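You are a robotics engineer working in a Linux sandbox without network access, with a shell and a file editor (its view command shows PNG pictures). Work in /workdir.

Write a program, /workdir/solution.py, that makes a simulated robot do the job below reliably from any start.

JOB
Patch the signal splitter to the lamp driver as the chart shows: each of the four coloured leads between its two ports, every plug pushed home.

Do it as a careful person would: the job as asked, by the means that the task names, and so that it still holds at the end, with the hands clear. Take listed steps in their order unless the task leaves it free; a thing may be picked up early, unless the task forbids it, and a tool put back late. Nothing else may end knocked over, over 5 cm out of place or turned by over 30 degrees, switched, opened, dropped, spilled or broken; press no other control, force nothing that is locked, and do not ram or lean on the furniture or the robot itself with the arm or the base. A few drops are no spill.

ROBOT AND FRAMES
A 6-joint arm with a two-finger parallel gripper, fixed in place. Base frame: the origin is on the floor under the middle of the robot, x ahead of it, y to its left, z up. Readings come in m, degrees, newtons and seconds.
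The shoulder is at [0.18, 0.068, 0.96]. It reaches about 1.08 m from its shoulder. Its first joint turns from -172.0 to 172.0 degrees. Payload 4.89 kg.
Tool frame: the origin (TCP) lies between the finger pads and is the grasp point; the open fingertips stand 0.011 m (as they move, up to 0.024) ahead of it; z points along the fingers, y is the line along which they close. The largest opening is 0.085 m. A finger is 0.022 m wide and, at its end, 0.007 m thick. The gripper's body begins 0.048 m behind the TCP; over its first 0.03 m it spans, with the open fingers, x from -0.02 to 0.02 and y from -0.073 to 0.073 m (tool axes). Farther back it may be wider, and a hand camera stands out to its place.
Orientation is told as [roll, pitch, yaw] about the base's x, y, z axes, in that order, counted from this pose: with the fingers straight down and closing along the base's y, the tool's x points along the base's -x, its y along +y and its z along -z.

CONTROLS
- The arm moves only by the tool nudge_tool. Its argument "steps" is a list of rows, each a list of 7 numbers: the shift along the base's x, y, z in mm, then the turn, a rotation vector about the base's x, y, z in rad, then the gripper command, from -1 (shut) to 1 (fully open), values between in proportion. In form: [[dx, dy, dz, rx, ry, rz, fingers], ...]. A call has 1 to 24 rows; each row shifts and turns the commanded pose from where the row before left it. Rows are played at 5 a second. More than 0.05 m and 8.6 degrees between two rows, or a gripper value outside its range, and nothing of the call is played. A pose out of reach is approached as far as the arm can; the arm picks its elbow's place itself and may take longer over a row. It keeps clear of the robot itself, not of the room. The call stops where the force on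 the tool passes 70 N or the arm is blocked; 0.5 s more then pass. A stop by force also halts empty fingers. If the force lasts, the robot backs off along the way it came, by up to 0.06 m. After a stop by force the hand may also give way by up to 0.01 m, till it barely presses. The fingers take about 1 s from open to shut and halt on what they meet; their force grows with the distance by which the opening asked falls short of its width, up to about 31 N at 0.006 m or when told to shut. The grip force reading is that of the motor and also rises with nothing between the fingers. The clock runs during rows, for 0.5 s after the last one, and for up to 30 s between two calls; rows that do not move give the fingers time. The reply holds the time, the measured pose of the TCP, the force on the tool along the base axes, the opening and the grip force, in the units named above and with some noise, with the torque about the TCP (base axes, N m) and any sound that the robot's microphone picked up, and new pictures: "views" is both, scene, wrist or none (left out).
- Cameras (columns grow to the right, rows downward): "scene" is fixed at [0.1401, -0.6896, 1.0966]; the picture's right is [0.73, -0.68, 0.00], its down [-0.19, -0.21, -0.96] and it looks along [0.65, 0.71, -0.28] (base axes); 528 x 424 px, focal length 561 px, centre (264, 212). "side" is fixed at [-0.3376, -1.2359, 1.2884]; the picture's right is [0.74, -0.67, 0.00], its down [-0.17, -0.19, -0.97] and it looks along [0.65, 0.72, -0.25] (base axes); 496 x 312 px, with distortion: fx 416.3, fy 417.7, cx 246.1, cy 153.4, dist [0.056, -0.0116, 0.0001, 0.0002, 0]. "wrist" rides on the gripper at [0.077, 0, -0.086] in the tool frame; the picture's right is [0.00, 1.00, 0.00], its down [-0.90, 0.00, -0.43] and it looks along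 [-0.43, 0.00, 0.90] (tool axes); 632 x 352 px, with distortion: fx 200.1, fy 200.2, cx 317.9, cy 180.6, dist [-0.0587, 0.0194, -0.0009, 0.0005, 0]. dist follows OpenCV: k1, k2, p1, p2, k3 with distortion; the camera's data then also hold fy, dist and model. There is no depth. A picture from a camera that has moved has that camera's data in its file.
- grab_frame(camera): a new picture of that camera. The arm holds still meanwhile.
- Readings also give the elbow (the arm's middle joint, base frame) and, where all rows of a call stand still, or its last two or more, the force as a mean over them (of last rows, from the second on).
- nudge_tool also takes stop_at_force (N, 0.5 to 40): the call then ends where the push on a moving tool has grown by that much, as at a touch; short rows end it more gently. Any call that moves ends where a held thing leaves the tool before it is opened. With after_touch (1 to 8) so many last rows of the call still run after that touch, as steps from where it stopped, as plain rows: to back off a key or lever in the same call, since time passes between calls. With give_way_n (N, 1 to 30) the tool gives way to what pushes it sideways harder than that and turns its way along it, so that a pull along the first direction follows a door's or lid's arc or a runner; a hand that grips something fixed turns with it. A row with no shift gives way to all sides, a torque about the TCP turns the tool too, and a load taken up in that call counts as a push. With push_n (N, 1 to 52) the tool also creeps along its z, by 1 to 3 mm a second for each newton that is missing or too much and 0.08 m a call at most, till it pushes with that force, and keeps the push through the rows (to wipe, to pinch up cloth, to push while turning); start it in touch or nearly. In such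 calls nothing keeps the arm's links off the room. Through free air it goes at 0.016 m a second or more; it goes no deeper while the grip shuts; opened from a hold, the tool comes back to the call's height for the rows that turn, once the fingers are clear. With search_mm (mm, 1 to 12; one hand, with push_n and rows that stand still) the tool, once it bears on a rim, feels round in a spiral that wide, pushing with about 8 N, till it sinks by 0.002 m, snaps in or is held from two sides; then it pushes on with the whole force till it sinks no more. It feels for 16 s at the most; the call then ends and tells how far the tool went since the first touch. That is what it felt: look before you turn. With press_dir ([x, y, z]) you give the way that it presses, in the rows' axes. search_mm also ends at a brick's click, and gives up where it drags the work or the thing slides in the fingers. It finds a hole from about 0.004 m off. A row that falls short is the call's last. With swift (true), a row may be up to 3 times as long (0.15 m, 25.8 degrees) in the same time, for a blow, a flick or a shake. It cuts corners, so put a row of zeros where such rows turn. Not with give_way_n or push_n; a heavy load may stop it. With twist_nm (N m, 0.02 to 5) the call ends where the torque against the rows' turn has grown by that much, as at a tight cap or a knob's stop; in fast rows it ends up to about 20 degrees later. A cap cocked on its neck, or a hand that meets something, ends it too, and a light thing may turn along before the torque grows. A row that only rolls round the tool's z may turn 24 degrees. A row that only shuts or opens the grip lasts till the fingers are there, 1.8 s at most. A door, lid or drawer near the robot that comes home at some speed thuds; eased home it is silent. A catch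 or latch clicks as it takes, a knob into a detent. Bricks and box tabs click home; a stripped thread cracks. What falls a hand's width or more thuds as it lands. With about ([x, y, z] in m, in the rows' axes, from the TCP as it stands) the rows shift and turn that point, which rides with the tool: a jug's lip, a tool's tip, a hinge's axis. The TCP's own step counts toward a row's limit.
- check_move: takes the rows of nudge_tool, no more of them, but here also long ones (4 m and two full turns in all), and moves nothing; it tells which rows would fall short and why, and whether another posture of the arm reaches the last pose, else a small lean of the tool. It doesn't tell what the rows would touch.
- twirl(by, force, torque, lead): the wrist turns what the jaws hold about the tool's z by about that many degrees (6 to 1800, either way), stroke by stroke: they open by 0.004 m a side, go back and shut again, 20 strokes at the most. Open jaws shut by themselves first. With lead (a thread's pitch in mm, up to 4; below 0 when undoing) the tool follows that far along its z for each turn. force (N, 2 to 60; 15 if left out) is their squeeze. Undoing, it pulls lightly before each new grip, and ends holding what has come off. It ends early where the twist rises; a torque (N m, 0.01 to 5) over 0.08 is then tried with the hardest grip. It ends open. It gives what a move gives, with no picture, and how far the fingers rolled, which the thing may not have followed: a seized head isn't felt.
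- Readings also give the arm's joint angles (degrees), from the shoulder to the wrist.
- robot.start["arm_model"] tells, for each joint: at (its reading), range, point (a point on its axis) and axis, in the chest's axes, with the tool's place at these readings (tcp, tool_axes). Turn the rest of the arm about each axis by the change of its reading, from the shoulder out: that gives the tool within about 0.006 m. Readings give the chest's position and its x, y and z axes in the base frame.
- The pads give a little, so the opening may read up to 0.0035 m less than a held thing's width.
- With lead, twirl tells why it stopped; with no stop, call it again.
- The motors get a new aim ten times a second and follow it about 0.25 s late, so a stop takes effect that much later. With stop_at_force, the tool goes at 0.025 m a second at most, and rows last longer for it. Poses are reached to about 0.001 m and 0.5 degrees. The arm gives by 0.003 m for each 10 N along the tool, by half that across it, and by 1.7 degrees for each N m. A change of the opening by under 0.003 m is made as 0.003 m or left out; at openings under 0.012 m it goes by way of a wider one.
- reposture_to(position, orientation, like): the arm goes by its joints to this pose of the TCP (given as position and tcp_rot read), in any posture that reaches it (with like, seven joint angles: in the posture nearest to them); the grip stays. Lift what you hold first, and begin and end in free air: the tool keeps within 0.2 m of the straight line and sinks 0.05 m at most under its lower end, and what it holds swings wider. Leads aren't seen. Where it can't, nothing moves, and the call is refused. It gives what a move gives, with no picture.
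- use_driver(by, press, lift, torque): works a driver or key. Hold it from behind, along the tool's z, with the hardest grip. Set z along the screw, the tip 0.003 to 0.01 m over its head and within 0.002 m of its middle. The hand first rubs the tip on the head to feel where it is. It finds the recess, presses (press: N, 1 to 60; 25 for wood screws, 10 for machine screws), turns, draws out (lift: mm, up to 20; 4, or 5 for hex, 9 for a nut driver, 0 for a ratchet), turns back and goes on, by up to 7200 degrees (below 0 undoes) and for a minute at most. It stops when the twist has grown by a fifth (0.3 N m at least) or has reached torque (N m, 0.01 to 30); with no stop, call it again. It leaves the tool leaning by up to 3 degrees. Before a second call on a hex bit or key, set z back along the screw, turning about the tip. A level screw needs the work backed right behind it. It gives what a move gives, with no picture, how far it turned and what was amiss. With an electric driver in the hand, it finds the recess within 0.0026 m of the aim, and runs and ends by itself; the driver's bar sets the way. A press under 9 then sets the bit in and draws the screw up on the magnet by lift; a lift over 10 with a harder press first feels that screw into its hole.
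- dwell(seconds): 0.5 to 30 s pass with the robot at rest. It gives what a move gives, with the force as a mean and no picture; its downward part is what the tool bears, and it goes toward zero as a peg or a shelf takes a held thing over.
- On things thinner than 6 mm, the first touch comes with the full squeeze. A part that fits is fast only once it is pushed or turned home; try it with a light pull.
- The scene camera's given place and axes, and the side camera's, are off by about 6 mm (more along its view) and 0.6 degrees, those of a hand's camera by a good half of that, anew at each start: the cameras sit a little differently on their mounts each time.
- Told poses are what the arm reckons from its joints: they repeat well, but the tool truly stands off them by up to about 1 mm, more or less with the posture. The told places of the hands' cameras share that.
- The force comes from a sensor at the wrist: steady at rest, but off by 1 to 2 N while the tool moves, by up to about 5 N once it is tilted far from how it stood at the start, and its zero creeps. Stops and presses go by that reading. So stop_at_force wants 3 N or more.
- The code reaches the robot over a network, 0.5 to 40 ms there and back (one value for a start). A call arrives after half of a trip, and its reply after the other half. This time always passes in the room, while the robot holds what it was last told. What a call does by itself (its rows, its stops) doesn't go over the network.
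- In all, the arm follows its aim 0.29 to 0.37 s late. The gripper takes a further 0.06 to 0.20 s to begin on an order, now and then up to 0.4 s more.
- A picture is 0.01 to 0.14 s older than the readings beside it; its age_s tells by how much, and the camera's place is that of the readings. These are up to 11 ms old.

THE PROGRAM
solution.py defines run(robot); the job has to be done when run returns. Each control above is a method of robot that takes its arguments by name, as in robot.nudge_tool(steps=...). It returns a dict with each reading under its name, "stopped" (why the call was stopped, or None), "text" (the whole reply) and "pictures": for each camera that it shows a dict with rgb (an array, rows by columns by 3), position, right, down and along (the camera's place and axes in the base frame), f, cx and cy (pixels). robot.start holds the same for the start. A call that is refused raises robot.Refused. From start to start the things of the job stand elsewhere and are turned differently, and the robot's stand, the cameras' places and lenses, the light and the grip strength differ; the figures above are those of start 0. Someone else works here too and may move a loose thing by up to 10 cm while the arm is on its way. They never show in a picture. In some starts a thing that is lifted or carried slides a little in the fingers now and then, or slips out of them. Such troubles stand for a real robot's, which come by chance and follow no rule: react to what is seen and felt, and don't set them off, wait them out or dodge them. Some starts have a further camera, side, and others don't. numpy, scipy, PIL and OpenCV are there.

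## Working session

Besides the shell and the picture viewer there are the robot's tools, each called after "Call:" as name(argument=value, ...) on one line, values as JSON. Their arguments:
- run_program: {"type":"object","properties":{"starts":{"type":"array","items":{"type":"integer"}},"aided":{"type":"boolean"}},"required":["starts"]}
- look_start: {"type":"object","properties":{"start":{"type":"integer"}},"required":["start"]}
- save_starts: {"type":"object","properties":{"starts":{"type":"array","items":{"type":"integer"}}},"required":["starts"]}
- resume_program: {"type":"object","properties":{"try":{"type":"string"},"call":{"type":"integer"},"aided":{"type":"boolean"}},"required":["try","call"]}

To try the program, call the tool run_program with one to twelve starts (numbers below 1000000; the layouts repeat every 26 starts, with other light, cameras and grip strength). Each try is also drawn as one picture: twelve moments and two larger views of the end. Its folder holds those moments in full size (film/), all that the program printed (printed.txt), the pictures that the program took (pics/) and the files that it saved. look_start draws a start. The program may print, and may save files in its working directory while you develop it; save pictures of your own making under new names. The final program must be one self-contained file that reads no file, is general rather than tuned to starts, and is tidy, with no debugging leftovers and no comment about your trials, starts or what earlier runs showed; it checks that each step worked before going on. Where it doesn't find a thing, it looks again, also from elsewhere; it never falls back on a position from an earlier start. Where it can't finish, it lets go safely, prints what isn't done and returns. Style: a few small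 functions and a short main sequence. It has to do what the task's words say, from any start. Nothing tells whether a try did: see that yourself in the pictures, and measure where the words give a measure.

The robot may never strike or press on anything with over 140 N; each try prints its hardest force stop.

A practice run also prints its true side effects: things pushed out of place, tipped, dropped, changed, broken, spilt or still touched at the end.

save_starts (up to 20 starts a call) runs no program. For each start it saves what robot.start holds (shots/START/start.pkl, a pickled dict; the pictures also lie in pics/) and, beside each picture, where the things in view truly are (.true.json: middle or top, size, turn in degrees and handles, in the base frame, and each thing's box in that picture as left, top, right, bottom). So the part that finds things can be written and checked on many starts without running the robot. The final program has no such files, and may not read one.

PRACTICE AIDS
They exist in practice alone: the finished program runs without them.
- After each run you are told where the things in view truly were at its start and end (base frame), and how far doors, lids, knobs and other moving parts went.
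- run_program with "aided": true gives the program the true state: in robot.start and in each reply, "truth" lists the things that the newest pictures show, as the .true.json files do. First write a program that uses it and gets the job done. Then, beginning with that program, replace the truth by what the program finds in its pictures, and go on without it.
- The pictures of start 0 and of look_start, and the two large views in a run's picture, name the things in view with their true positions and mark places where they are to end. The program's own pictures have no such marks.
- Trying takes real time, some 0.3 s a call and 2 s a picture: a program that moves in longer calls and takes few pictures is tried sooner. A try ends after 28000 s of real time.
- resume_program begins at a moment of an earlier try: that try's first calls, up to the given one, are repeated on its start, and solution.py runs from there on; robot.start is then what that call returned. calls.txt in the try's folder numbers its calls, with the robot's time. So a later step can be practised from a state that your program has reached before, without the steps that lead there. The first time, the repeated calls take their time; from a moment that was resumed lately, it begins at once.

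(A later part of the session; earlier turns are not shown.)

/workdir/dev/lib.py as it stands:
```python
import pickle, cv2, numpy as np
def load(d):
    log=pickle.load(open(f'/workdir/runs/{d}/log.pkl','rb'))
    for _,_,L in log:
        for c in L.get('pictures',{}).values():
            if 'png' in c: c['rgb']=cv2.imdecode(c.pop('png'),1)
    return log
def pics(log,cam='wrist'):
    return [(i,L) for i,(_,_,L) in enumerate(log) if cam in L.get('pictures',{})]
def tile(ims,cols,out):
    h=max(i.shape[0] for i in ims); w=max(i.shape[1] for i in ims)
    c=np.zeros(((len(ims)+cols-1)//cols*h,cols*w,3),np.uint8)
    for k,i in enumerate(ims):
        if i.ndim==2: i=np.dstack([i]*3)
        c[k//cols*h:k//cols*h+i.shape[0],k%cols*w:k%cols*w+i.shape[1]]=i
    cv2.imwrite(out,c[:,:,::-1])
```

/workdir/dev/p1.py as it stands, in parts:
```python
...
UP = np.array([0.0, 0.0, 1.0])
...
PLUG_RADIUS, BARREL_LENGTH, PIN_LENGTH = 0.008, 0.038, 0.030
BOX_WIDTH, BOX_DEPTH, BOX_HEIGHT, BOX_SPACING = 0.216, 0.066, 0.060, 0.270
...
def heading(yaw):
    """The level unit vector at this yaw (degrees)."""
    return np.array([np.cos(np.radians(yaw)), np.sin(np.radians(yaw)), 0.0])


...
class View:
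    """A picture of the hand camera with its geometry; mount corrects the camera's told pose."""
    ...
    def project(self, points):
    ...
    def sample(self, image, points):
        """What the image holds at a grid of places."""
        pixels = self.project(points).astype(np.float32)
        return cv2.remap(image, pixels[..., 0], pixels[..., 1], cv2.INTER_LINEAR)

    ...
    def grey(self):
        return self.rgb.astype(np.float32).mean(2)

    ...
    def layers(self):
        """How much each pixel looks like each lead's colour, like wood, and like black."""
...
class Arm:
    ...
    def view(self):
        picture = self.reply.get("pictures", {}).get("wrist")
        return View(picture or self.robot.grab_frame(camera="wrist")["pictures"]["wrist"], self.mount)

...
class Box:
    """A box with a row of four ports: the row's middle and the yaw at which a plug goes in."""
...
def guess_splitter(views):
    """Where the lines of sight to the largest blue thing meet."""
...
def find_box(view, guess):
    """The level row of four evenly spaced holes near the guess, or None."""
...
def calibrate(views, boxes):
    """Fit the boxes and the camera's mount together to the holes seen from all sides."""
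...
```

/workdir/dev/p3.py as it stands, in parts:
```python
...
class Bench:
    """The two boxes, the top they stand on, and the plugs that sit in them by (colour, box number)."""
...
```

```bash
cd /workdir; grep '#' runs/008_start4/trace.txt | grep -v -e choose | cut -c1-170; echo; grep '#' runs/008_start0/trace.txt | grep -v choose| cut -c1-170
```

```text
   # TAKE ('yellow', 0) Plug(score=1.0400280952453613, place=array([0.7871, 0.2726, 0.7284]), yaw=95.0) (0.0, 8)
   # held [-0.0042  0.      0.0198]
   # poke 0.0 0.0 [15.4 -0.5  0.4]
   # push True [ 3.  -0.4  0.9] [-8.6, -3.0, 3.4]
   # TAKE ('yellow', 1) Plug(score=1.0928832292556763, place=array([ 0.8281, -0.1764,  0.7284]), yaw=310.0) (0.7958448804053035, 18)
   # held [-0.0031  0.      0.0227]
   # poke 0.0 0.0 [15.4  0.2  0.4]
   # push True [ 3.2 -0.3  0. ] [-11.9, -4.7, 1.5]
   # TAKE ('green', 1) Plug(score=0.9757749438285828, place=array([ 0.7301, -0.3384,  0.7284]), yaw=270.0) (0.0, 8)
   # held [-0.0043 -0.      0.0189]
   # poke 0.0 0.0 [14.7 -0.2  0.4]
   # push True [ 1.6 -0.1  0.7] [-12.1, -2.3, 3.5]
   # TAKE ('green', 0) Plug(score=1.0158979892730713, place=array([0.7361, 0.1086, 0.7284]), yaw=70.0) (0.0, 8)
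   # held [-0.0042  0.      0.0191]
   # poke 0.0 0.0 [13.7 -0.1 -1.4]
   # push True [ 2.9 -0.6 -0.5] [-16.2, -3.7, 2.7]
   # TAKE ('red', 1) Plug(score=1.060230016708374, place=array([ 0.6971, -0.2924,  0.7284]), yaw=270.0) (0.0, 8)
   # held [-0.0042 -0.      0.0197]
   # poke 0.0 0.0 [ 3.9 -0.8 -0.3]
   # poke 0.0 -0.0035 [ 2.  -0.2 -4. ]
   # poke 0.0 0.0035 [13.  -0.5  2. ]
   # push True [ 2.9 -0.5  1.2] [-18.7, -0.5, -2.8]
   # TAKE ('red', 0) Plug(score=0.9818001389503479, place=array([0.7021, 0.1616, 0.7284]), yaw=75.0) (0.0, 8)
   # held [-0.0038  0.      0.0194]
   # poke 0.0 0.0 [15.2 -0.6 -0.3]
   # push True [ 4.7 -0.2  0.1] [-22.0, -4.1, 2.1]
   # TAKE ('blue', 1) Plug(score=0.9544402360916138, place=array([ 0.6311, -0.3864,  0.7284]), yaw=265.0) (0.0, 8)
   # held [-0.0038  0.      0.0192]
   # poke 0.0 0.0 [14.4 -0.3  0.5]
   # push True [ 2.7 -0.3  0.5] [-9.8, -1.3, 1.3]
   # TAKE ('blue', 0) Plug(score=0.9896737337112427, place=array([0.6381, 0.0496, 0.7284]), yaw=65.0) (0.0057770307, 8)
   # held [-0.0036  0.      0.0195]
   # poke 0.0 0.0 [15.3 -0.2  0.2]
   # push True [ 2.3 -0.2  0.4] [-13.3, -3.2, 4.3]

   # TAKE ('yellow', 0) Plug(score=1.030226230621338, place=array([0.8715, 0.2384, 0.729 ]), yaw=85.0) (1.4987749652288493, 0)
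   # held [-0.0037  0.      0.0197]
   # poke 0.0 0.0 [15.3 -0.3  0.4]
   # push True [ 4.  -0.6 -0.4] [-24.7, -4.7, 4.7]
   # TAKE ('yellow', 1) Plug(score=1.008773684501648, place=array([ 0.8275, -0.2236,  0.729 ]), yaw=305.0) (1.0958448923262338, 18)
   # held [-0.0083  0.      0.0244]
   # poke 0.0 0.0 [13.5  0.1  0.4]
   # push False [ 5.4 -0.6 -1.2] [-19.5, -1.4, 2.2]
   # TROUBLE ('yellow', 1) the plug did not snap in
   # TAKE ('yellow', 1) Plug(score=0.8926309943199158, place=array([ 0.8537, -0.1056,  0.729 ]), yaw=0.0) (0.0, 8)
   # TROUBLE ('yellow', 1) the plug did not come up
   # TAKE ('yellow', 1) Plug(score=0.8358449935913086, place=array([ 0.8545, -0.1066,  0.729 ]), yaw=0.0) (0.0, 8)
   # TROUBLE ('yellow', 1) the plug did not come up
   # TAKE ('green', 1) Plug(score=0.9432225227355957, place=array([ 0.7387, -0.3696,  0.729 ]), yaw=270.0) (0.0, 8)
   # held [-0.0038  0.      0.0191]
   # poke 0.0 0.0 [14.2 -0.2  0.4]
   # push True [ 2.5 -0.9 -0.4] [-23.4, -1.9, 3.8]
   # TAKE ('green', 0) Plug(score=0.7612491846084595, place=array([0.7177, 0.0874, 0.729 ]), yaw=85.0) (2.0954758834839033, 0)
   # held [-0.0085  0.      0.0221]
   # poke 0.0 0.0 [14.  -0.7  0.2]
   # push False [ 5.1 -0.7 -0.2] [-34.6, -2.2, 6.8]
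   # TROUBLE ('green', 0) the plug did not snap in
   # TAKE ('green', 0) Plug(score=0.8890697956085205, place=array([0.8537, 0.0094, 0.729 ]), yaw=0.0) (0.33850184, 8)
   # held [-0.0096  0.      0.0202]
   # TROUBLE ('green', 0) the plug was lost on the way
   # TAKE ('green', 0) Plug(score=0.883476972579956, place=array([0.8537, 0.0094, 0.729 ]), yaw=0.0) (3.440886918822856, 8)
   # TROUBLE ('green', 0) the fingers met something on the way down
```

View /workdir/runs/008_start4/film.png

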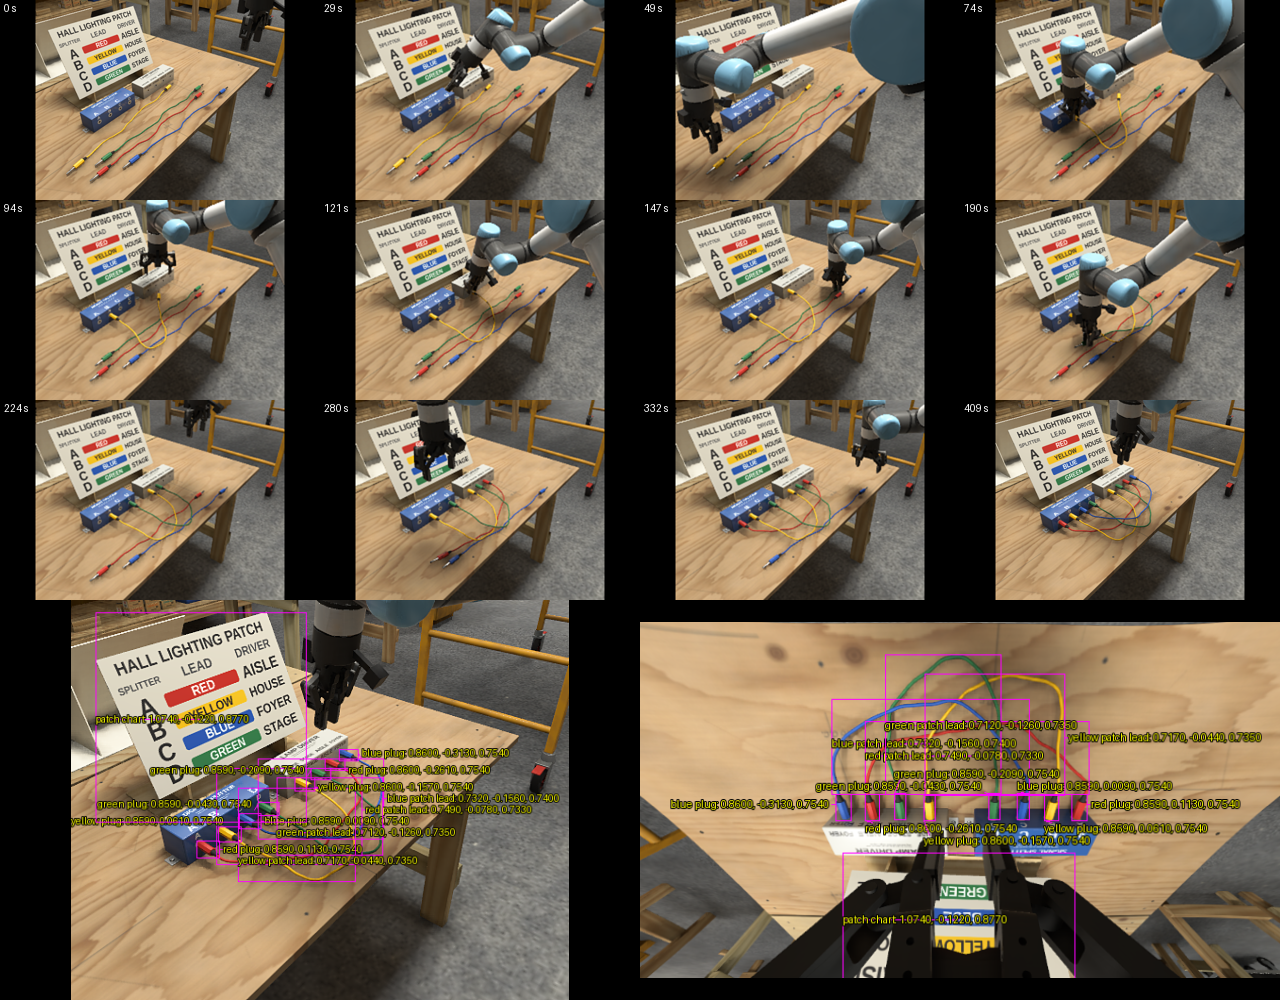

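```bash
cd /workdir && cat > tr.py <<'EOF'
import sys,re
d,a,b=sys.argv[1],int(sys.argv[2]),int(sys.argv[3]); n=0
for l in open(f'runs/{d}/trace.txt'):
    m=re.match(r'(\d+) ',l)
    if m: n=int(m.group(1))
    if a<=n<=b: print(re.sub(r' +',' ',l.rstrip().replace(', ',' ').replace("'",'').replace('nudge ','').replace('stop_at_force: ','f').replace('views: wrist','V').replace('{}',''))[:190])
EOF
grep -n -B1 'push\|TROUBLE' runs/008_start0/trace.txt | cut -c1-30 | grep -v '#' | tr '\n' ' '; echo; python3 tr.py 008_start0 44 66; python3 tr.py 008_start0 100 118
```

```text
35-31 nudge 1 [2. 0. 0.] g-1.0 -- 62-53 nudge 1 [2. 0. 0.] g-1.0 64-54 nudge 2 [-5.9 -0.   0. ] -- 76-63 nudge 6 [ 0.   0.  78.1] -- 89-73 nudge 6 [ 0.   0.  78.6] -- 114-93 nudge 1 [2. 0. 0.] g-1. -- 143-117 nudge 1 [2. 0. 0.] g-1 145-118 nudge 2 [-10.4  -0.    -- 160-129 nudge 1 [0. 0. 0.] g-1 -- 171-137 nudge 15 [  0.3  -0.1  
44 11 [ -0.1 0. -51.1] g-1.00 {f8} -> 112.9 [0.7911 -0.1052 0.7751] [-0.2 -17.8 -0.1] [1.0 -0.2 0.6] [0.03 0.18 -0.01] 0.0156 31.6
45 2 [ 6.1 -0.4 -0.1] g-1.00 {V} -> 114.0 [0.7969 -0.1052 0.7752] [-0.2 -17.8 -0.1] [0.0 -0.6 0.1] [0.07 -0.01 0.03] 0.0156 30.9
46 13 [24.3 -0.4 -0.2] g-1.00 {f7} -> 117.5 [0.8187 -0.1055 0.7754] [-0.3 -17.7 0.2] [-0.5 -0.8 -0.3] [0.03 0.07 0.0] 0.0156 30.9 stopped in row 13: the force on the tool changed by as much
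 # poke 0.0 0.0 [13.5 0.1 0.4]
47 5 [16.5 0. 0. ] g-1.00 -> 119.1 [0.8277 -0.1061 0.7759] [-0.2 -17.1 0.1] [-22.7 -0.4 5.6] [0.04 0.51 -0.03] 0.016 30.5
48 1 [2. 0. 0.] g-1.00 -> 120.0 [0.8304 -0.1061 0.775] [-0.3 -17.1 0.1] [-21.5 -0.8 4.2] [0.01 0.52 -0.05] 0.016 30.9
49 1 [2. 0. 0.] g-1.00 -> 120.9 [0.8313 -0.1062 0.7748] [-0.2 -17.0 0.1] [-24.0 -1.0 3.9] [0.0 0.52 -0.04] 0.016 30.9
50 1 [2. 0. 0.] g-1.00 -> 121.8 [0.8346 -0.106 0.7743] [-0.2 -17.1 0.1] [-20.9 -1.1 3.0] [0.0 0.53 -0.04] 0.016 30.3
51 1 [2. 0. 0.] g-1.00 -> 122.7 [0.8369 -0.1063 0.7742] [-0.2 -17.3 0.1] [-18.6 -0.8 1.8] [-0.03 0.41 -0.05] 0.016 30.3
52 1 [2. 0. 0.] g-1.00 -> 123.6 [0.8391 -0.1064 0.7739] [-0.2 -17.2 0.1] [-19.8 -0.9 2.6] [-0.02 0.44 -0.03] 0.016 30.9
53 1 [2. 0. 0.] g-1.00 -> 124.5 [0.8406 -0.1062 0.7738] [-0.3 -17.2 0.1] [-19.5 -1.4 2.2] [0.04 0.46 -0.04] 0.016 30.9
 # push False [ 5.4 -0.6 -1.2] [-19.5 -1.4 2.2]
54 2 [-5.9 -0. 0. ] g-1.00 -> 125.6 [0.8407 -0.1062 0.7736] [-0.3 -18.0 0.1] [-1.7 -2.3 -0.7] [-0.01 0.18 -0.09] 0.016 30.9
 # TROUBLE (yellow 1) the plug did not snap in
55 3 [0. 0. 0.] g-0.39 -> 127.1 [0.8414 -0.1053 0.7754] [-0.1 -18.1 0.1] [0.0 -0.6 -0.1] [0.09 -0.02 0.01] 0.0255 0.0
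56 3 [ 0. 0. 50.6] g-0.39 {V} -> 128.4 [0.8413 -0.1053 0.8259] [-0.1 -18.2 0.1] [0.4 -0.1 -0.4] [0.02 0.04 0.0] 0.0255 0.1
57 9 [-103.6 -143.3 180.8] g1.00 {V} -> 130.9 [0.7375 -0.2484 1.0065] [-0.2 0.1 0.1] [0.3 0.0 -0.2] [0.0 0.06 -0.02] 0.0851 0.0
58 12 [ -0.1 399.8 0.2] g1.00 {V} -> 137.3 [0.7377 0.1512 1.0064] [-0.1 -0.2 0.1] [0.0 -0.7 -0.4] [0.11 0.02 0.01] 0.0851 0.1
 # choose [(1.8 (red 0)) (1.9 (red 1)) (-3.4 (yellow 1)) (1.4 (green 0)) (1.1 (green 1)) (2.9 (blue 0)) (2.7 (blue 1))]
59 11 [ 143.8 -247.8 -163.9] g1.00 {V} -> 143.5 [0.8815 -0.0969 0.8424] [0.2 -8.0 0.0] [-0.1 0.1 -0.2] [0.01 -0.03 -0.02] 0.0851 0.1
 # TAKE (yellow 1) Plug(score=0.8926309943199158 place=array([ 0.8537 -0.1056 0.729 ]) yaw=0.0) (0.0 8)
60 5 [-34.5 -8.7 -16.4] g-0.39 -> 146.2 [0.8467 -0.105 0.826] [-0.2 -7.8 0.1] [0.2 0.1 -0.1] [0.0 0.04 0.0] 0.0258 0.1
61 16 [ 0.3 -0.6 -78.2] g-0.39 {f6} -> 150.1 [0.8472 -0.1053 0.7478] [0.2 -8.1 0.1] [-0.2 0.0 0.9] [0.02 0.01 -0.01] 0.0258 0.0
62 3 [0. 0. 0.] g-1.00 -> 151.8 [0.8472 -0.1062 0.7479] [0.2 -8.1 0.0] [-0.2 -2.2 1.1] [-0.02 0.04 -0.02] 0.0152 30.8
63 6 [ 0. 0. 78.1] g-1.00 {V} -> 153.5 [0.847 -0.1056 0.8256] [0.2 -8.1 -0.1] [-0.2 0.1 -0.6] [0.0 0.0 -0.02] 0.0 24.9 stopped in row 6: the held thing left the tool; the commande
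 # TROUBLE (yellow 1) the plug did not come up
64 3 [0. 0. 0.] g-0.39 -> 155.4 [0.8469 -0.1057 0.8257] [0.2 -8.1 -0.1] [-0.1 0.0 -0.6] [0.0 0.0 -0.02] 0.0258 0.0
65 1 [0. 0. 0.3] g-0.39 {V} -> 156.3 [0.8469 -0.1057 0.8257] [0.2 -8.1 -0.1] [-0.1 -0.1 -0.2] [0.03 0.01 -0.02] 0.0258 0.0
66 9 [-109.2 -142.9 181. ] g1.00 {V} -> 158.8 [0.7376 -0.2485 1.0072] [0.0 0.2 -0.1] [0.2 0.1 -0.2] [0.0 0.07 -0.03] 0.0851 0.1
100 6 [ -7.6 -28.3 -16.2] g-0.39 -> 254.0 [0.7165 0.0789 0.8263] [-0.1 0.0 84.8] [0.5 0.3 -0.5] [-0.03 0.12 -0.01] 0.0255 0.0
101 16 [ 0.4 -0.5 -75.5] g-0.39 {f6} -> 257.9 [0.717 0.079 0.7509] [-0.1 -0.1 84.8] [0.8 0.0 0.3] [0.0 0.13 0.02] 0.0255 0.0
102 3 [0. 0. 0.] g-1.00 -> 259.6 [0.717 0.0791 0.7511] [0.2 0.3 84.8] [0.6 -0.4 0.4] [0.02 0.09 0.02] 0.0156 30.3
103 5 [ 0. 0. 74.9] g-1.00 {V} -> 261.3 [0.7162 0.079 0.8255] [0.3 0.3 84.8] [1.4 0.2 -1.5] [0.0 0.22 -0.02] 0.0156 31.2
 # held [-0.0085 0. 0.0221]
104 11 [0. 0. 0.] g-1.00 -> 264.2 [0.7168 0.0788 0.8263] [-0.2 -0.1 0.2] [0.3 0.2 -0.7] [0.03 0.09 0.02] 0.0156 30.7
105 5 [ 81.2 -70.3 -0.3] g-1.00 -> 266.1 [0.7976 0.0081 0.8251] [-0.1 0.0 0.0] [0.3 1.3 -0.4] [-0.03 0.12 0.04] 0.0156 30.8
106 10 [ 0.4 0.4 -48.4] g-1.00 {f8} -> 268.8 [0.7975 0.0085 0.7774] [0.0 0.0 -0.2] [0.5 0.1 0.0] [0.05 0.13 0.02] 0.0156 30.0
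107 2 [ 6.5 -0. -0.7] g-1.00 {V} -> 269.9 [0.804 0.0082 0.7765] [0.0 0.0 0.4] [-0.3 0.7 0.1] [-0.01 0.01 0.01] 0.0156 30.5
108 12 [24. 0.3 0.2] g-1.00 {f7} -> 273.1 [0.826 0.0078 0.7769] [-0.2 0.1 0.0] [1.5 -0.9 -0.3] [0.04 0.08 -0.04] 0.0156 30.9 stopped in row 12: the force on the tool changed by as much
 # poke 0.0 0.0 [14. -0.7 0.2]
109 4 [16. 0. 0.] g-1.00 -> 274.6 [0.8347 0.0079 0.777] [0.1 0.9 0.0] [-19.4 -1.4 4.3] [-0.14 0.32 -0.11] 0.0156 30.9
110 1 [2. 0. 0.] g-1.00 -> 275.5 [0.8375 0.0078 0.7769] [0.1 0.8 0.0] [-17.0 -3.0 3.6] [-0.04 0.32 -0.16] 0.0156 30.5
111 1 [2. 0. 0.] g-1.00 -> 276.4 [0.8395 0.0077 0.7772] [0.1 0.9 0.0] [-19.1 -3.1 3.5] [-0.07 0.35 -0.16] 0.0156 30.5
112 1 [2. 0. 0.] g-1.00 -> 277.3 [0.8399 0.0077 0.7772] [0.1 1.1 0.0] [-23.7 -3.2 5.1] [-0.06 0.44 -0.16] 0.0156 30.7
113 1 [2. 0. 0.] g-1.00 -> 278.2 [0.8405 0.0079 0.7768] [0.1 1.6 0.1] [-29.6 -2.2 5.5] [-0.05 0.59 -0.1] 0.0156 31.0
114 1 [2. 0. 0.] g-1.00 -> 279.1 [0.8412 0.0075 0.7769] [0.2 2.0 0.1] [-33.9 -2.3 6.0] [0.01 0.78 -0.12] 0.0156 30.5
115 1 [2. 0. 0.] g-1.00 -> 280.0 [0.8428 0.0077 0.7765] [0.2 2.2 0.1] [-34.6 -2.4 6.6] [-0.01 0.85 -0.12] 0.0156 30.4
116 1 [2. 0. 0.] g-1.00 -> 280.9 [0.844 0.0078 0.7763] [0.2 2.2 0.1] [-34.9 -2.8 7.1] [0.03 0.85 -0.14] 0.0156 30.5
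117 1 [2. 0. 0.] g-1.00 -> 281.8 [0.8471 0.0078 0.7765] [0.2 2.2 0.0] [-34.6 -2.2 6.8] [-0.05 0.88 -0.19] 0.0156 30.2
 # push False [ 5.1 -0.7 -0.2] [-34.6 -2.2 6.8]
118 2 [-10.4 -0. 0. ] g-1.00 -> 282.9 [0.8466 0.0078 0.7765] [0.2 0.7 0.0] [-1.3 -2.3 0.4] [0.01 0.51 -0.16] 0.0156 30.3
 # TROUBLE (green 0) the plug did not snap in
```

```bash
cd /workdir && python3 tr.py 008_start4 1 200 | grep -E '^[0-9]+ [0-9]+ \[(2\.|1[3-9]\.[0-9]?) 0\. 0\. ?\]|push' | awk '{ if ($1=="#") print $0; else {printf "%s ", $0 ~ /snap/ ? "S" : ""; match($0,/\] \[[^]]*\] \[[^]]*\] \[/); s=substr($0,RSTART); split(s,a,"[][]"); split(a[5],f," "); printf "%s ", f[1]} }'
cat > m.py <<'EOF'
import sys,time; sys.path.insert(0,'dev')
from lib import *
log=load('008_start0')
ims=[]
for i in (21,25,35,45,56,59,103,107,120):
    L=log[i][2]
    if 'wrist' in L.get('pictures',{}):
        im=cv2.resize(L['pictures']['wrist']['rgb'][90:270,228:408][::-1,::-1],None,fx=2.3,fy=2.3,interpolation=cv2.INTER_CUBIC); cv2.putText(im,str(i),(5,15),0,.5,(255,255,0),1); ims.append(im)
    else: print(i,'none')
print([i for i,_ in pics(log)])
tile(ims,3,'v/a.png')
EOF
python3 m.py
```

```text
 -8.6  -9.2 S -8.6  # push True [ 3. -0.4 0.9] [-8.6 -3.0 3.4]
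 # push True [ 3.2 -0.3 0. ] [-11.9 -4.7 1.5]
 # push True [ 1.6 -0.1 0.7] [-12.1 -2.3 3.5]
 -15.2  -16.2  -15.3  -15.7 S -16.2  # push True [ 2.9 -0.6 -0.5] [-16.2 -3.7 2.7]
 # push True [ 2.9 -0.5 1.2] [-18.7 -0.5 -2.8]
 -22.8  -26.1  -20.3  -20.6  -21.6 S -22.0  # push True [ 4.7 -0.2 0.1] [-22.0 -4.1 2.1]
 # push True [ 2.7 -0.3 0.5] [-9.8 -1.3 1.3]
 -12.3  -12.8 S -13.3  # push True [ 2.3 -0.2 0.4] [-13.3 -3.2 4.3]
21 none
25 none
[0, 1, 2, 3, 4, 5, 6, 7, 8, 9, 10, 11, 12, 13, 14, 15, 16, 20, 24, 34, 35, 36, 37, 41, 45, 56, 57, 58, 59, 63, 65, 66, 67, 68, 69, 73, 75, 76, 77, 78, 82, 86, 96, 97, 98, 99, 103, 107, 120, 121, 122, 123, 124, 128, 131, 132, 133, 134, 135, 138, 139]
```

View /workdir/v/a.png

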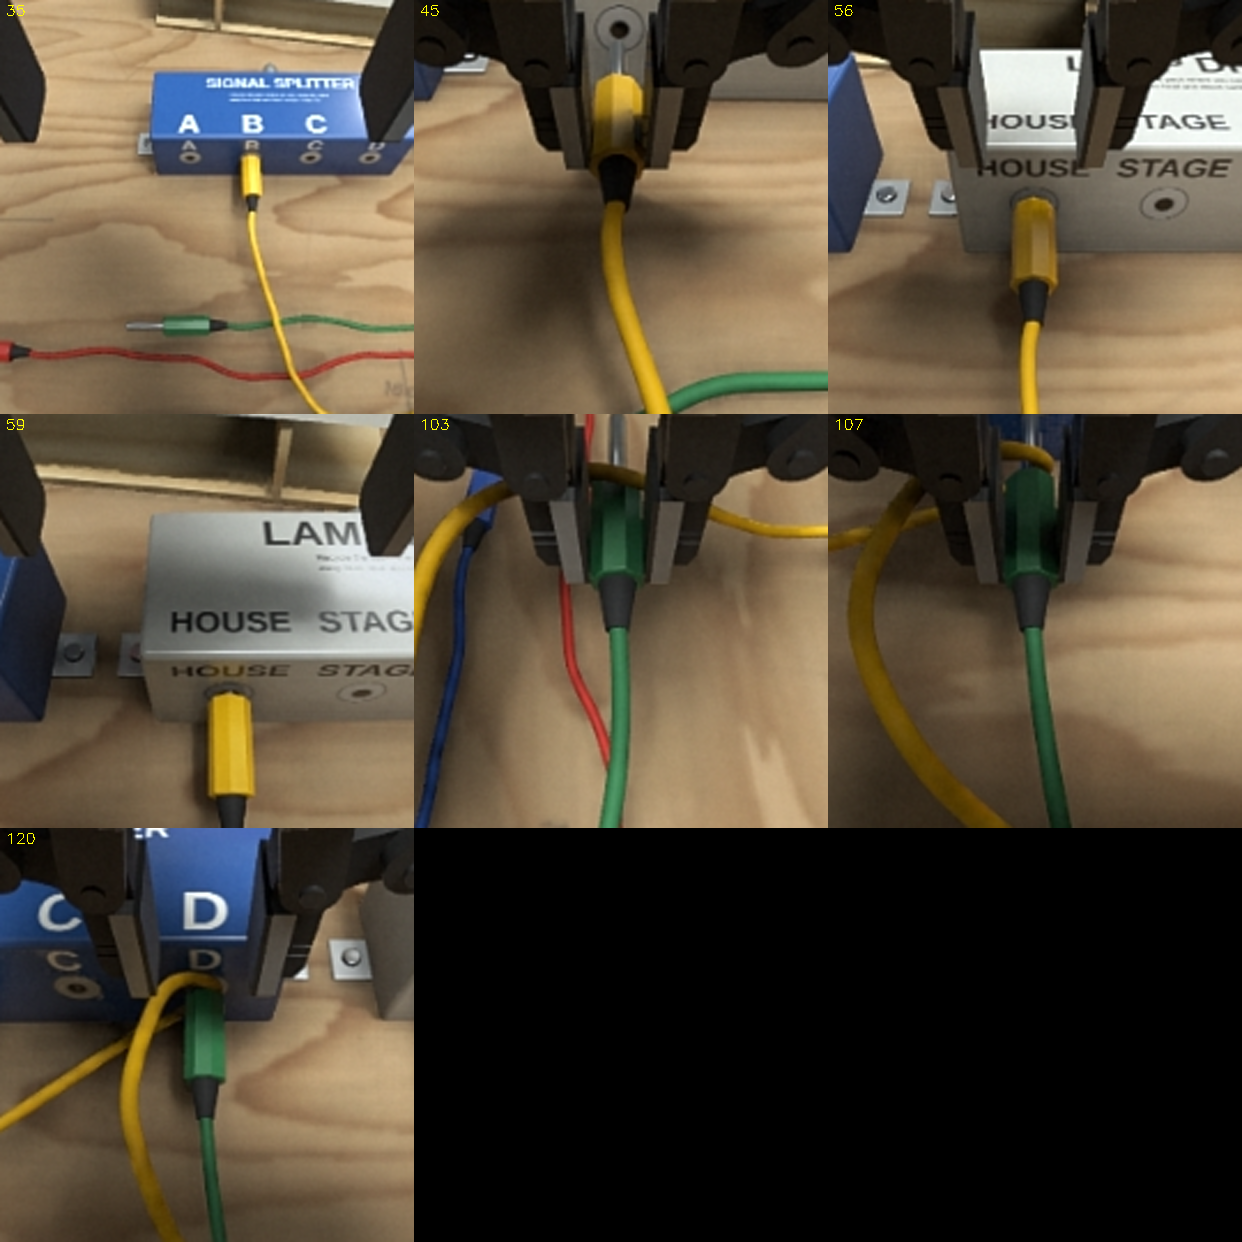

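```bash
cd /workdir && cat >> dev/p3.py <<'EOF'


def plug_shift(view, colour, middle, ahead):
    """How far ahead of middle a plug's barrel is, told by the black collar behind it; None if it doesn't show."""
    along, shifts = np.arange(-0.037, -0.009, 0.0005), np.arange(-0.032, 0.016, 0.0005)
    top = np.interp(along, [-0.031, -0.0191, -0.019], [0.003, 0.0055, PLUG_RADIUS])
    collar = (along > -0.031) & (along < -0.019)
    places = middle + (shifts[:, None] + along)[..., None] * ahead + top[:, None] * UP
    dark = view.sample(view.layers["black"] - view.layers[colour], places)
    score = dark[:, collar].mean(1) - dark[:, ~collar].mean(1)
    NOTE('shift', round(float(score.max()), 2), round(shifts[score > score.max() - 0.04].mean() * 1000, 1))
    return shifts[score > score.max() - 0.04].mean() if score.max() > 0.7 else None
EOF
cat > dev/off.py <<'EOF'
import sys,time,re; sys.path.insert(0,'/workdir/dev')
from lib import *
exec(''.join(open(f'/workdir/dev/p{i}.py').read() for i in (1,2,3,4)))
np.set_printoptions(precision=4,suppress=True,linewidth=200,legacy='1.25')
NOTE=lambda *a: None
def setup(d):
    log=load(d)
    V={i:View(L['pictures']['wrist']) for i,L in pics(log)}
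    idx=sorted(V)[1:13]
    g=guess_splitter([V[idx[0]],V[idx[1]]]); sp=find_box(V[idx[2]],g); dr=find_box(V[idx[3]],Box(sp.middle+sp.right*BOX_SPACING,sp.yaw))
    boxes,mount=calibrate([V[i] for i in idx[2:]],[sp,dr])
    return log,{i:View(v.picture,mount) for i,v in V.items()},Bench(boxes)
EOF
cat > m.py <<'EOF'
exec(open('dev/off.py').read())
for d in ('008_start0','008_start4'):
    log,V,B=setup(d); print([b.ports for b in B.boxes][0][0],B.boxes[1].ports[0],[b.yaw for b in B.boxes])
    for i,v in V.items():
        L=log[i][2]; p=np.array(L['position'])
        if i<14 or p[2]>.83 or L['grip_width']>.03: continue
        for t in L.get('truth',[]):
            if t['name'].endswith('plug') and np.linalg.norm((t['centre']-p)[:2])<.03 and t['centre'][2]>.74:
                a=heading(t['yaw']+90); NOTE=lambda *x: print(i,L['grip_width'],t['name'],t['centre'],t['tilt'],x)
                plug_shift(v,t['name'].split()[0],t['centre']-.009*a,a)
EOF
python3 m.py
```

```text
[0.8694 0.1645 0.7546] [ 0.8696 -0.1055  0.7544] [0.019380855506630695, 0.039823960656221485]
20 0.016 yellow plug [0.872, 0.243, 0.805] 90 ('shift', 1.63, 1.5)
24 0.016 yellow plug [0.818, 0.111, 0.753] 90 ('shift', 1.86, 0.3)
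34 0.0262 yellow plug [0.859, 0.111, 0.754] 91 ('shift', 1.44, 0.0)
41 0.016 yellow plug [0.83, -0.23, 0.804] 90 ('shift', 1.73, -1.0)
45 0.0156 yellow plug [0.819, -0.106, 0.752] 91 ('shift', 0.55, 7.8)
56 0.0255 yellow plug [0.857, -0.107, 0.754] 91 ('shift', 1.5, 0.5)
63 0.0 yellow plug [0.857, -0.107, 0.754] 89 ('shift', 1.73, 1.3)
65 0.0258 yellow plug [0.857, -0.107, 0.754] 89 ('shift', 1.73, 1.5)
73 0.0 yellow plug [0.857, -0.107, 0.754] 90 ('shift', 1.73, 1.0)
75 0.0258 yellow plug [0.857, -0.107, 0.754] 90 ('shift', 1.77, 1.3)
82 0.016 green plug [0.738, -0.377, 0.807] 90 ('shift', 1.75, 0.0)
86 0.016 green plug [0.819, -0.158, 0.753] 90 ('shift', 1.5, 0.3)
96 0.0262 green plug [0.859, -0.159, 0.754] 91 ('shift', 1.55, 0.0)
103 0.0156 green plug [0.718, 0.094, 0.802] 90 ('shift', 0.01, -12.2)
107 0.0156 green plug [0.82, 0.008, 0.753] 90 ('shift', 0.5, -11.0)
120 0.0255 green plug [0.856, 0.007, 0.754] 91 ('shift', 0.69, 13.5)
128 0.0042 green plug [0.856, 0.007, 0.754] 89 ('shift', 1.52, 0.3)
138 0.0262 green plug [0.856, 0.007, 0.754] 90 ('shift', 1.77, -0.2)
[0.8691 0.1135 0.7539] [ 0.8691 -0.1564  0.7539] [0.020291357437533093, -0.023820297213119217]
20 0.0157 yellow plug [0.787, 0.279, 0.805] 90 ('shift', 1.86, 0.8)
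24 0.0157 yellow plug [0.818, 0.062, 0.754] 90 ('shift', 1.92, -0.7)
31 0.0255 yellow plug [0.859, 0.061, 0.754] 90 ('shift', 1.61, 0.3)
38 0.016 yellow plug [0.832, -0.182, 0.804] 90 ('shift', 1.62, -2.0)
42 0.016 yellow plug [0.82, -0.157, 0.753] 90 ('shift', 1.9, -0.7)
50 0.0255 yellow plug [0.86, -0.157, 0.754] 91 ('shift', 1.95, -0.2)
57 0.016 green plug [0.731, -0.346, 0.808] 90 ('shift', 1.91, -1.0)
61 0.0157 green plug [0.82, -0.209, 0.753] 90 ('shift', 1.68, -0.2)
68 0.0255 green plug [0.859, -0.209, 0.754] 90 ('shift', 1.81, 0.5)
75 0.0157 green plug [0.738, 0.115, 0.806] 90 ('shift', 1.9, 1.3)
79 0.0157 green plug [0.819, -0.043, 0.754] 94 ('shift', 1.85, -1.7)
88 0.0255 green plug [0.859, -0.043, 0.754] 91 ('shift', 1.64, 0.0)
95 0.0157 red plug [0.698, -0.3, 0.806] 90 ('shift', 1.65, -1.2)
99 0.0157 red plug [0.819, -0.26, 0.753] 90 ('shift', 1.78, 0.0)
115 0.0255 red plug [0.86, -0.261, 0.754] 90 ('shift', 1.9, 0.8)
122 0.0157 red plug [0.704, 0.167, 0.807] 90 ('shift', 1.94, -0.2)
126 0.0157 red plug [0.817, 0.114, 0.753] 92 ('shift', 1.88, -1.2)
136 0.0255 red plug [0.859, 0.113, 0.754] 91 ('shift', 1.5, -0.2)
143 0.0157 blue plug [0.63, -0.393, 0.807] 90 ('shift', 1.73, -0.2)
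147 0.016 blue plug [0.819, -0.312, 0.753] 90 ('shift', 1.61, 0.3)
154 0.0255 blue plug [0.86, -0.313, 0.754] 90 ('shift', 1.71, 0.3)
161 0.0157 blue plug [0.641, 0.055, 0.806] 90 ('shift', 1.95, 0.8)
165 0.0157 blue plug [0.818, 0.01, 0.754] 90 ('shift', 1.89, 0.0)
172 0.0255 blue plug [0.859, 0.009, 0.754] 90 ('shift', 1.6, -0.2)
```

```bash
cd /workdir && cat >> dev/off.py <<'EOF'
def paint(L):
    o=np.zeros(L['red'].shape+(3,),dtype=np.float32)
    for n,c in dict(red=(255,0,0),yellow=(255,255,0),green=(0,255,0),blue=(0,80,255),black=(160,0,160)).items():
        o+=L[n][...,None]*np.array(c)
    o+=L['wood'][...,None]*50
    return np.clip(o,0,255).astype(np.uint8)
EOF
cat > m.py <<'EOF'
exec(open('dev/off.py').read())
log,V,B=setup('008_start0'); ims=[]
for i in (45,103,107,120):
    v=V[i]; ims+=[v.rgb[::-1,::-1],paint(v.layers)[::-1,::-1]]
    logs = np.log(cv2.GaussianBlur(v.rgb.astype(np.float32), (0, 0), 0.6) + 14); tint = logs[..., :2] - logs[..., 1:]
    w=(np.abs(tint - (0.2, 0.28)) < 0.17).all(2) & (v.grey > 60)
    print(i,np.median(v.grey[w]),np.median(tint[w],0),v.grey[150:200:3,318].astype(int))
tile(ims,2,'v/a.png')
EOF
python3 m.py
```

```text
45 148.0 [0.151  0.2547] [100  95  88  84  78  73  69  62  56  49  47   6   7   5   6   2   2]
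103 134.33333 [0.1544 0.2574] [96 95 93 98 96 95 95 93 92 48 52 52 51 49 49 45 45]
107 137.33333 [0.1536 0.2567] [55 58 61 67 71 74 78 85 82 43 46 46 49 50 47 46 42]
120 156.0 [0.149  0.2559] [47 48 49 49 62 97 97 96 92 80 70 57 45 32 23 19 16]
```

View /workdir/v/a.png

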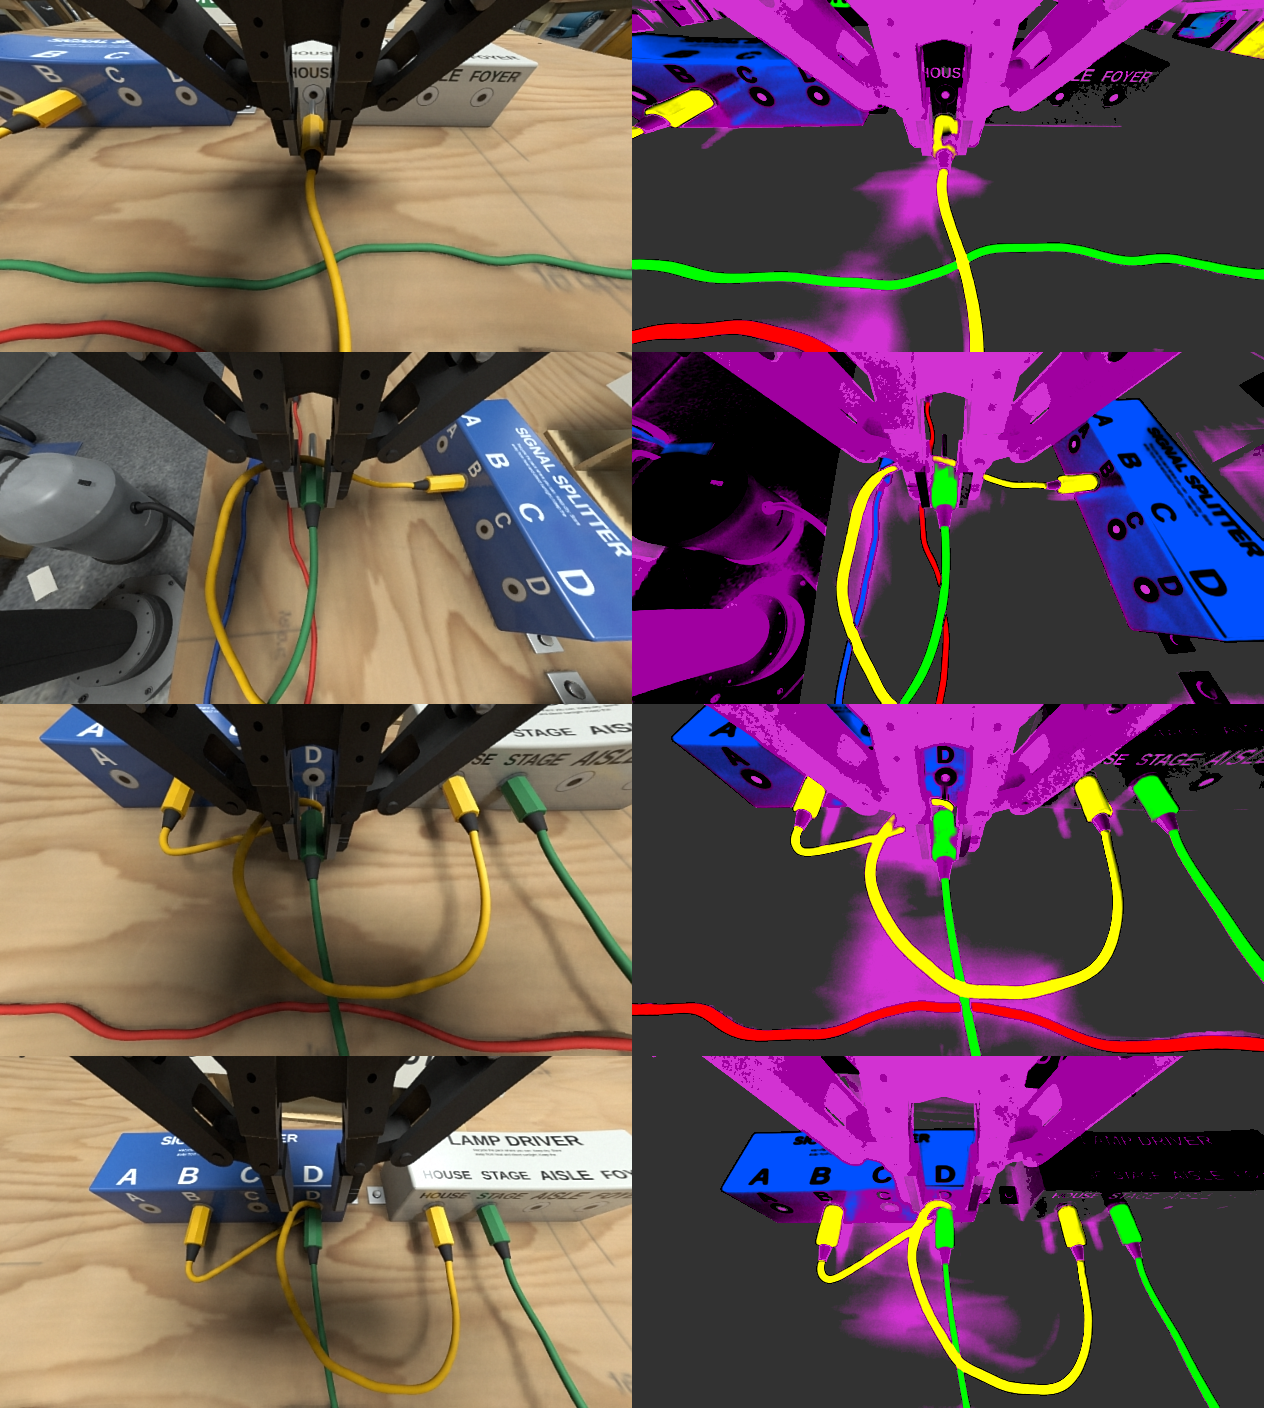

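```bash
cd /workdir && cat > m.py <<'EOF'
exec(open('dev/off.py').read())
log,V,B=setup('008_start0'); ims=[]
for i in (45,103,107,120):
    v=V[i]; L=log[i][2]; p=np.array(L['position']); im=cv2.resize(v.rgb,None,fx=4,fy=4,interpolation=cv2.INTER_CUBIC)
    for t in L.get('truth',[]):
        if t['name'].endswith('plug') and np.linalg.norm((t['centre']-p)[:2])<.03 and t['centre'][2]>.74:
            a=heading(t['yaw']+90); print(t)
            for s,h in [(-.031,.003),(-.019,.0055),(.019,.008),(.049,0)]:
                q=v.project(t['centre']+(s-.009)*a+h*UP); cv2.circle(im,tuple((q*4+1.5).round().astype(int)),2,(255,0,255),-1)
    ims.append(im[130*4:290*4,280*4:356*4][::-1,::-1])
tile(ims,4,'v/a.png')
EOF
python3 m.py
```

```text
{'name': 'yellow plug', 'centre': [0.819, -0.106, 0.752], 'size': [0.016, 0.016, 0.08], 'yaw': -90.0, 'tilt': 91, 'foot_top_z': [0.742, 0.762]}
{'name': 'green plug', 'centre': [0.718, 0.094, 0.802], 'size': [0.016, 0.016, 0.08], 'yaw': 175.0, 'tilt': 90, 'foot_top_z': [0.794, 0.811]}
{'name': 'green plug', 'centre': [0.82, 0.008, 0.753], 'size': [0.016, 0.016, 0.08], 'yaw': 94.0, 'tilt': 90, 'foot_top_z': [0.744, 0.762]}
{'name': 'green plug', 'centre': [0.856, 0.007, 0.754], 'size': [0.016, 0.016, 0.08], 'yaw': 95.0, 'tilt': 91, 'foot_top_z': [0.744, 0.763]}
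```

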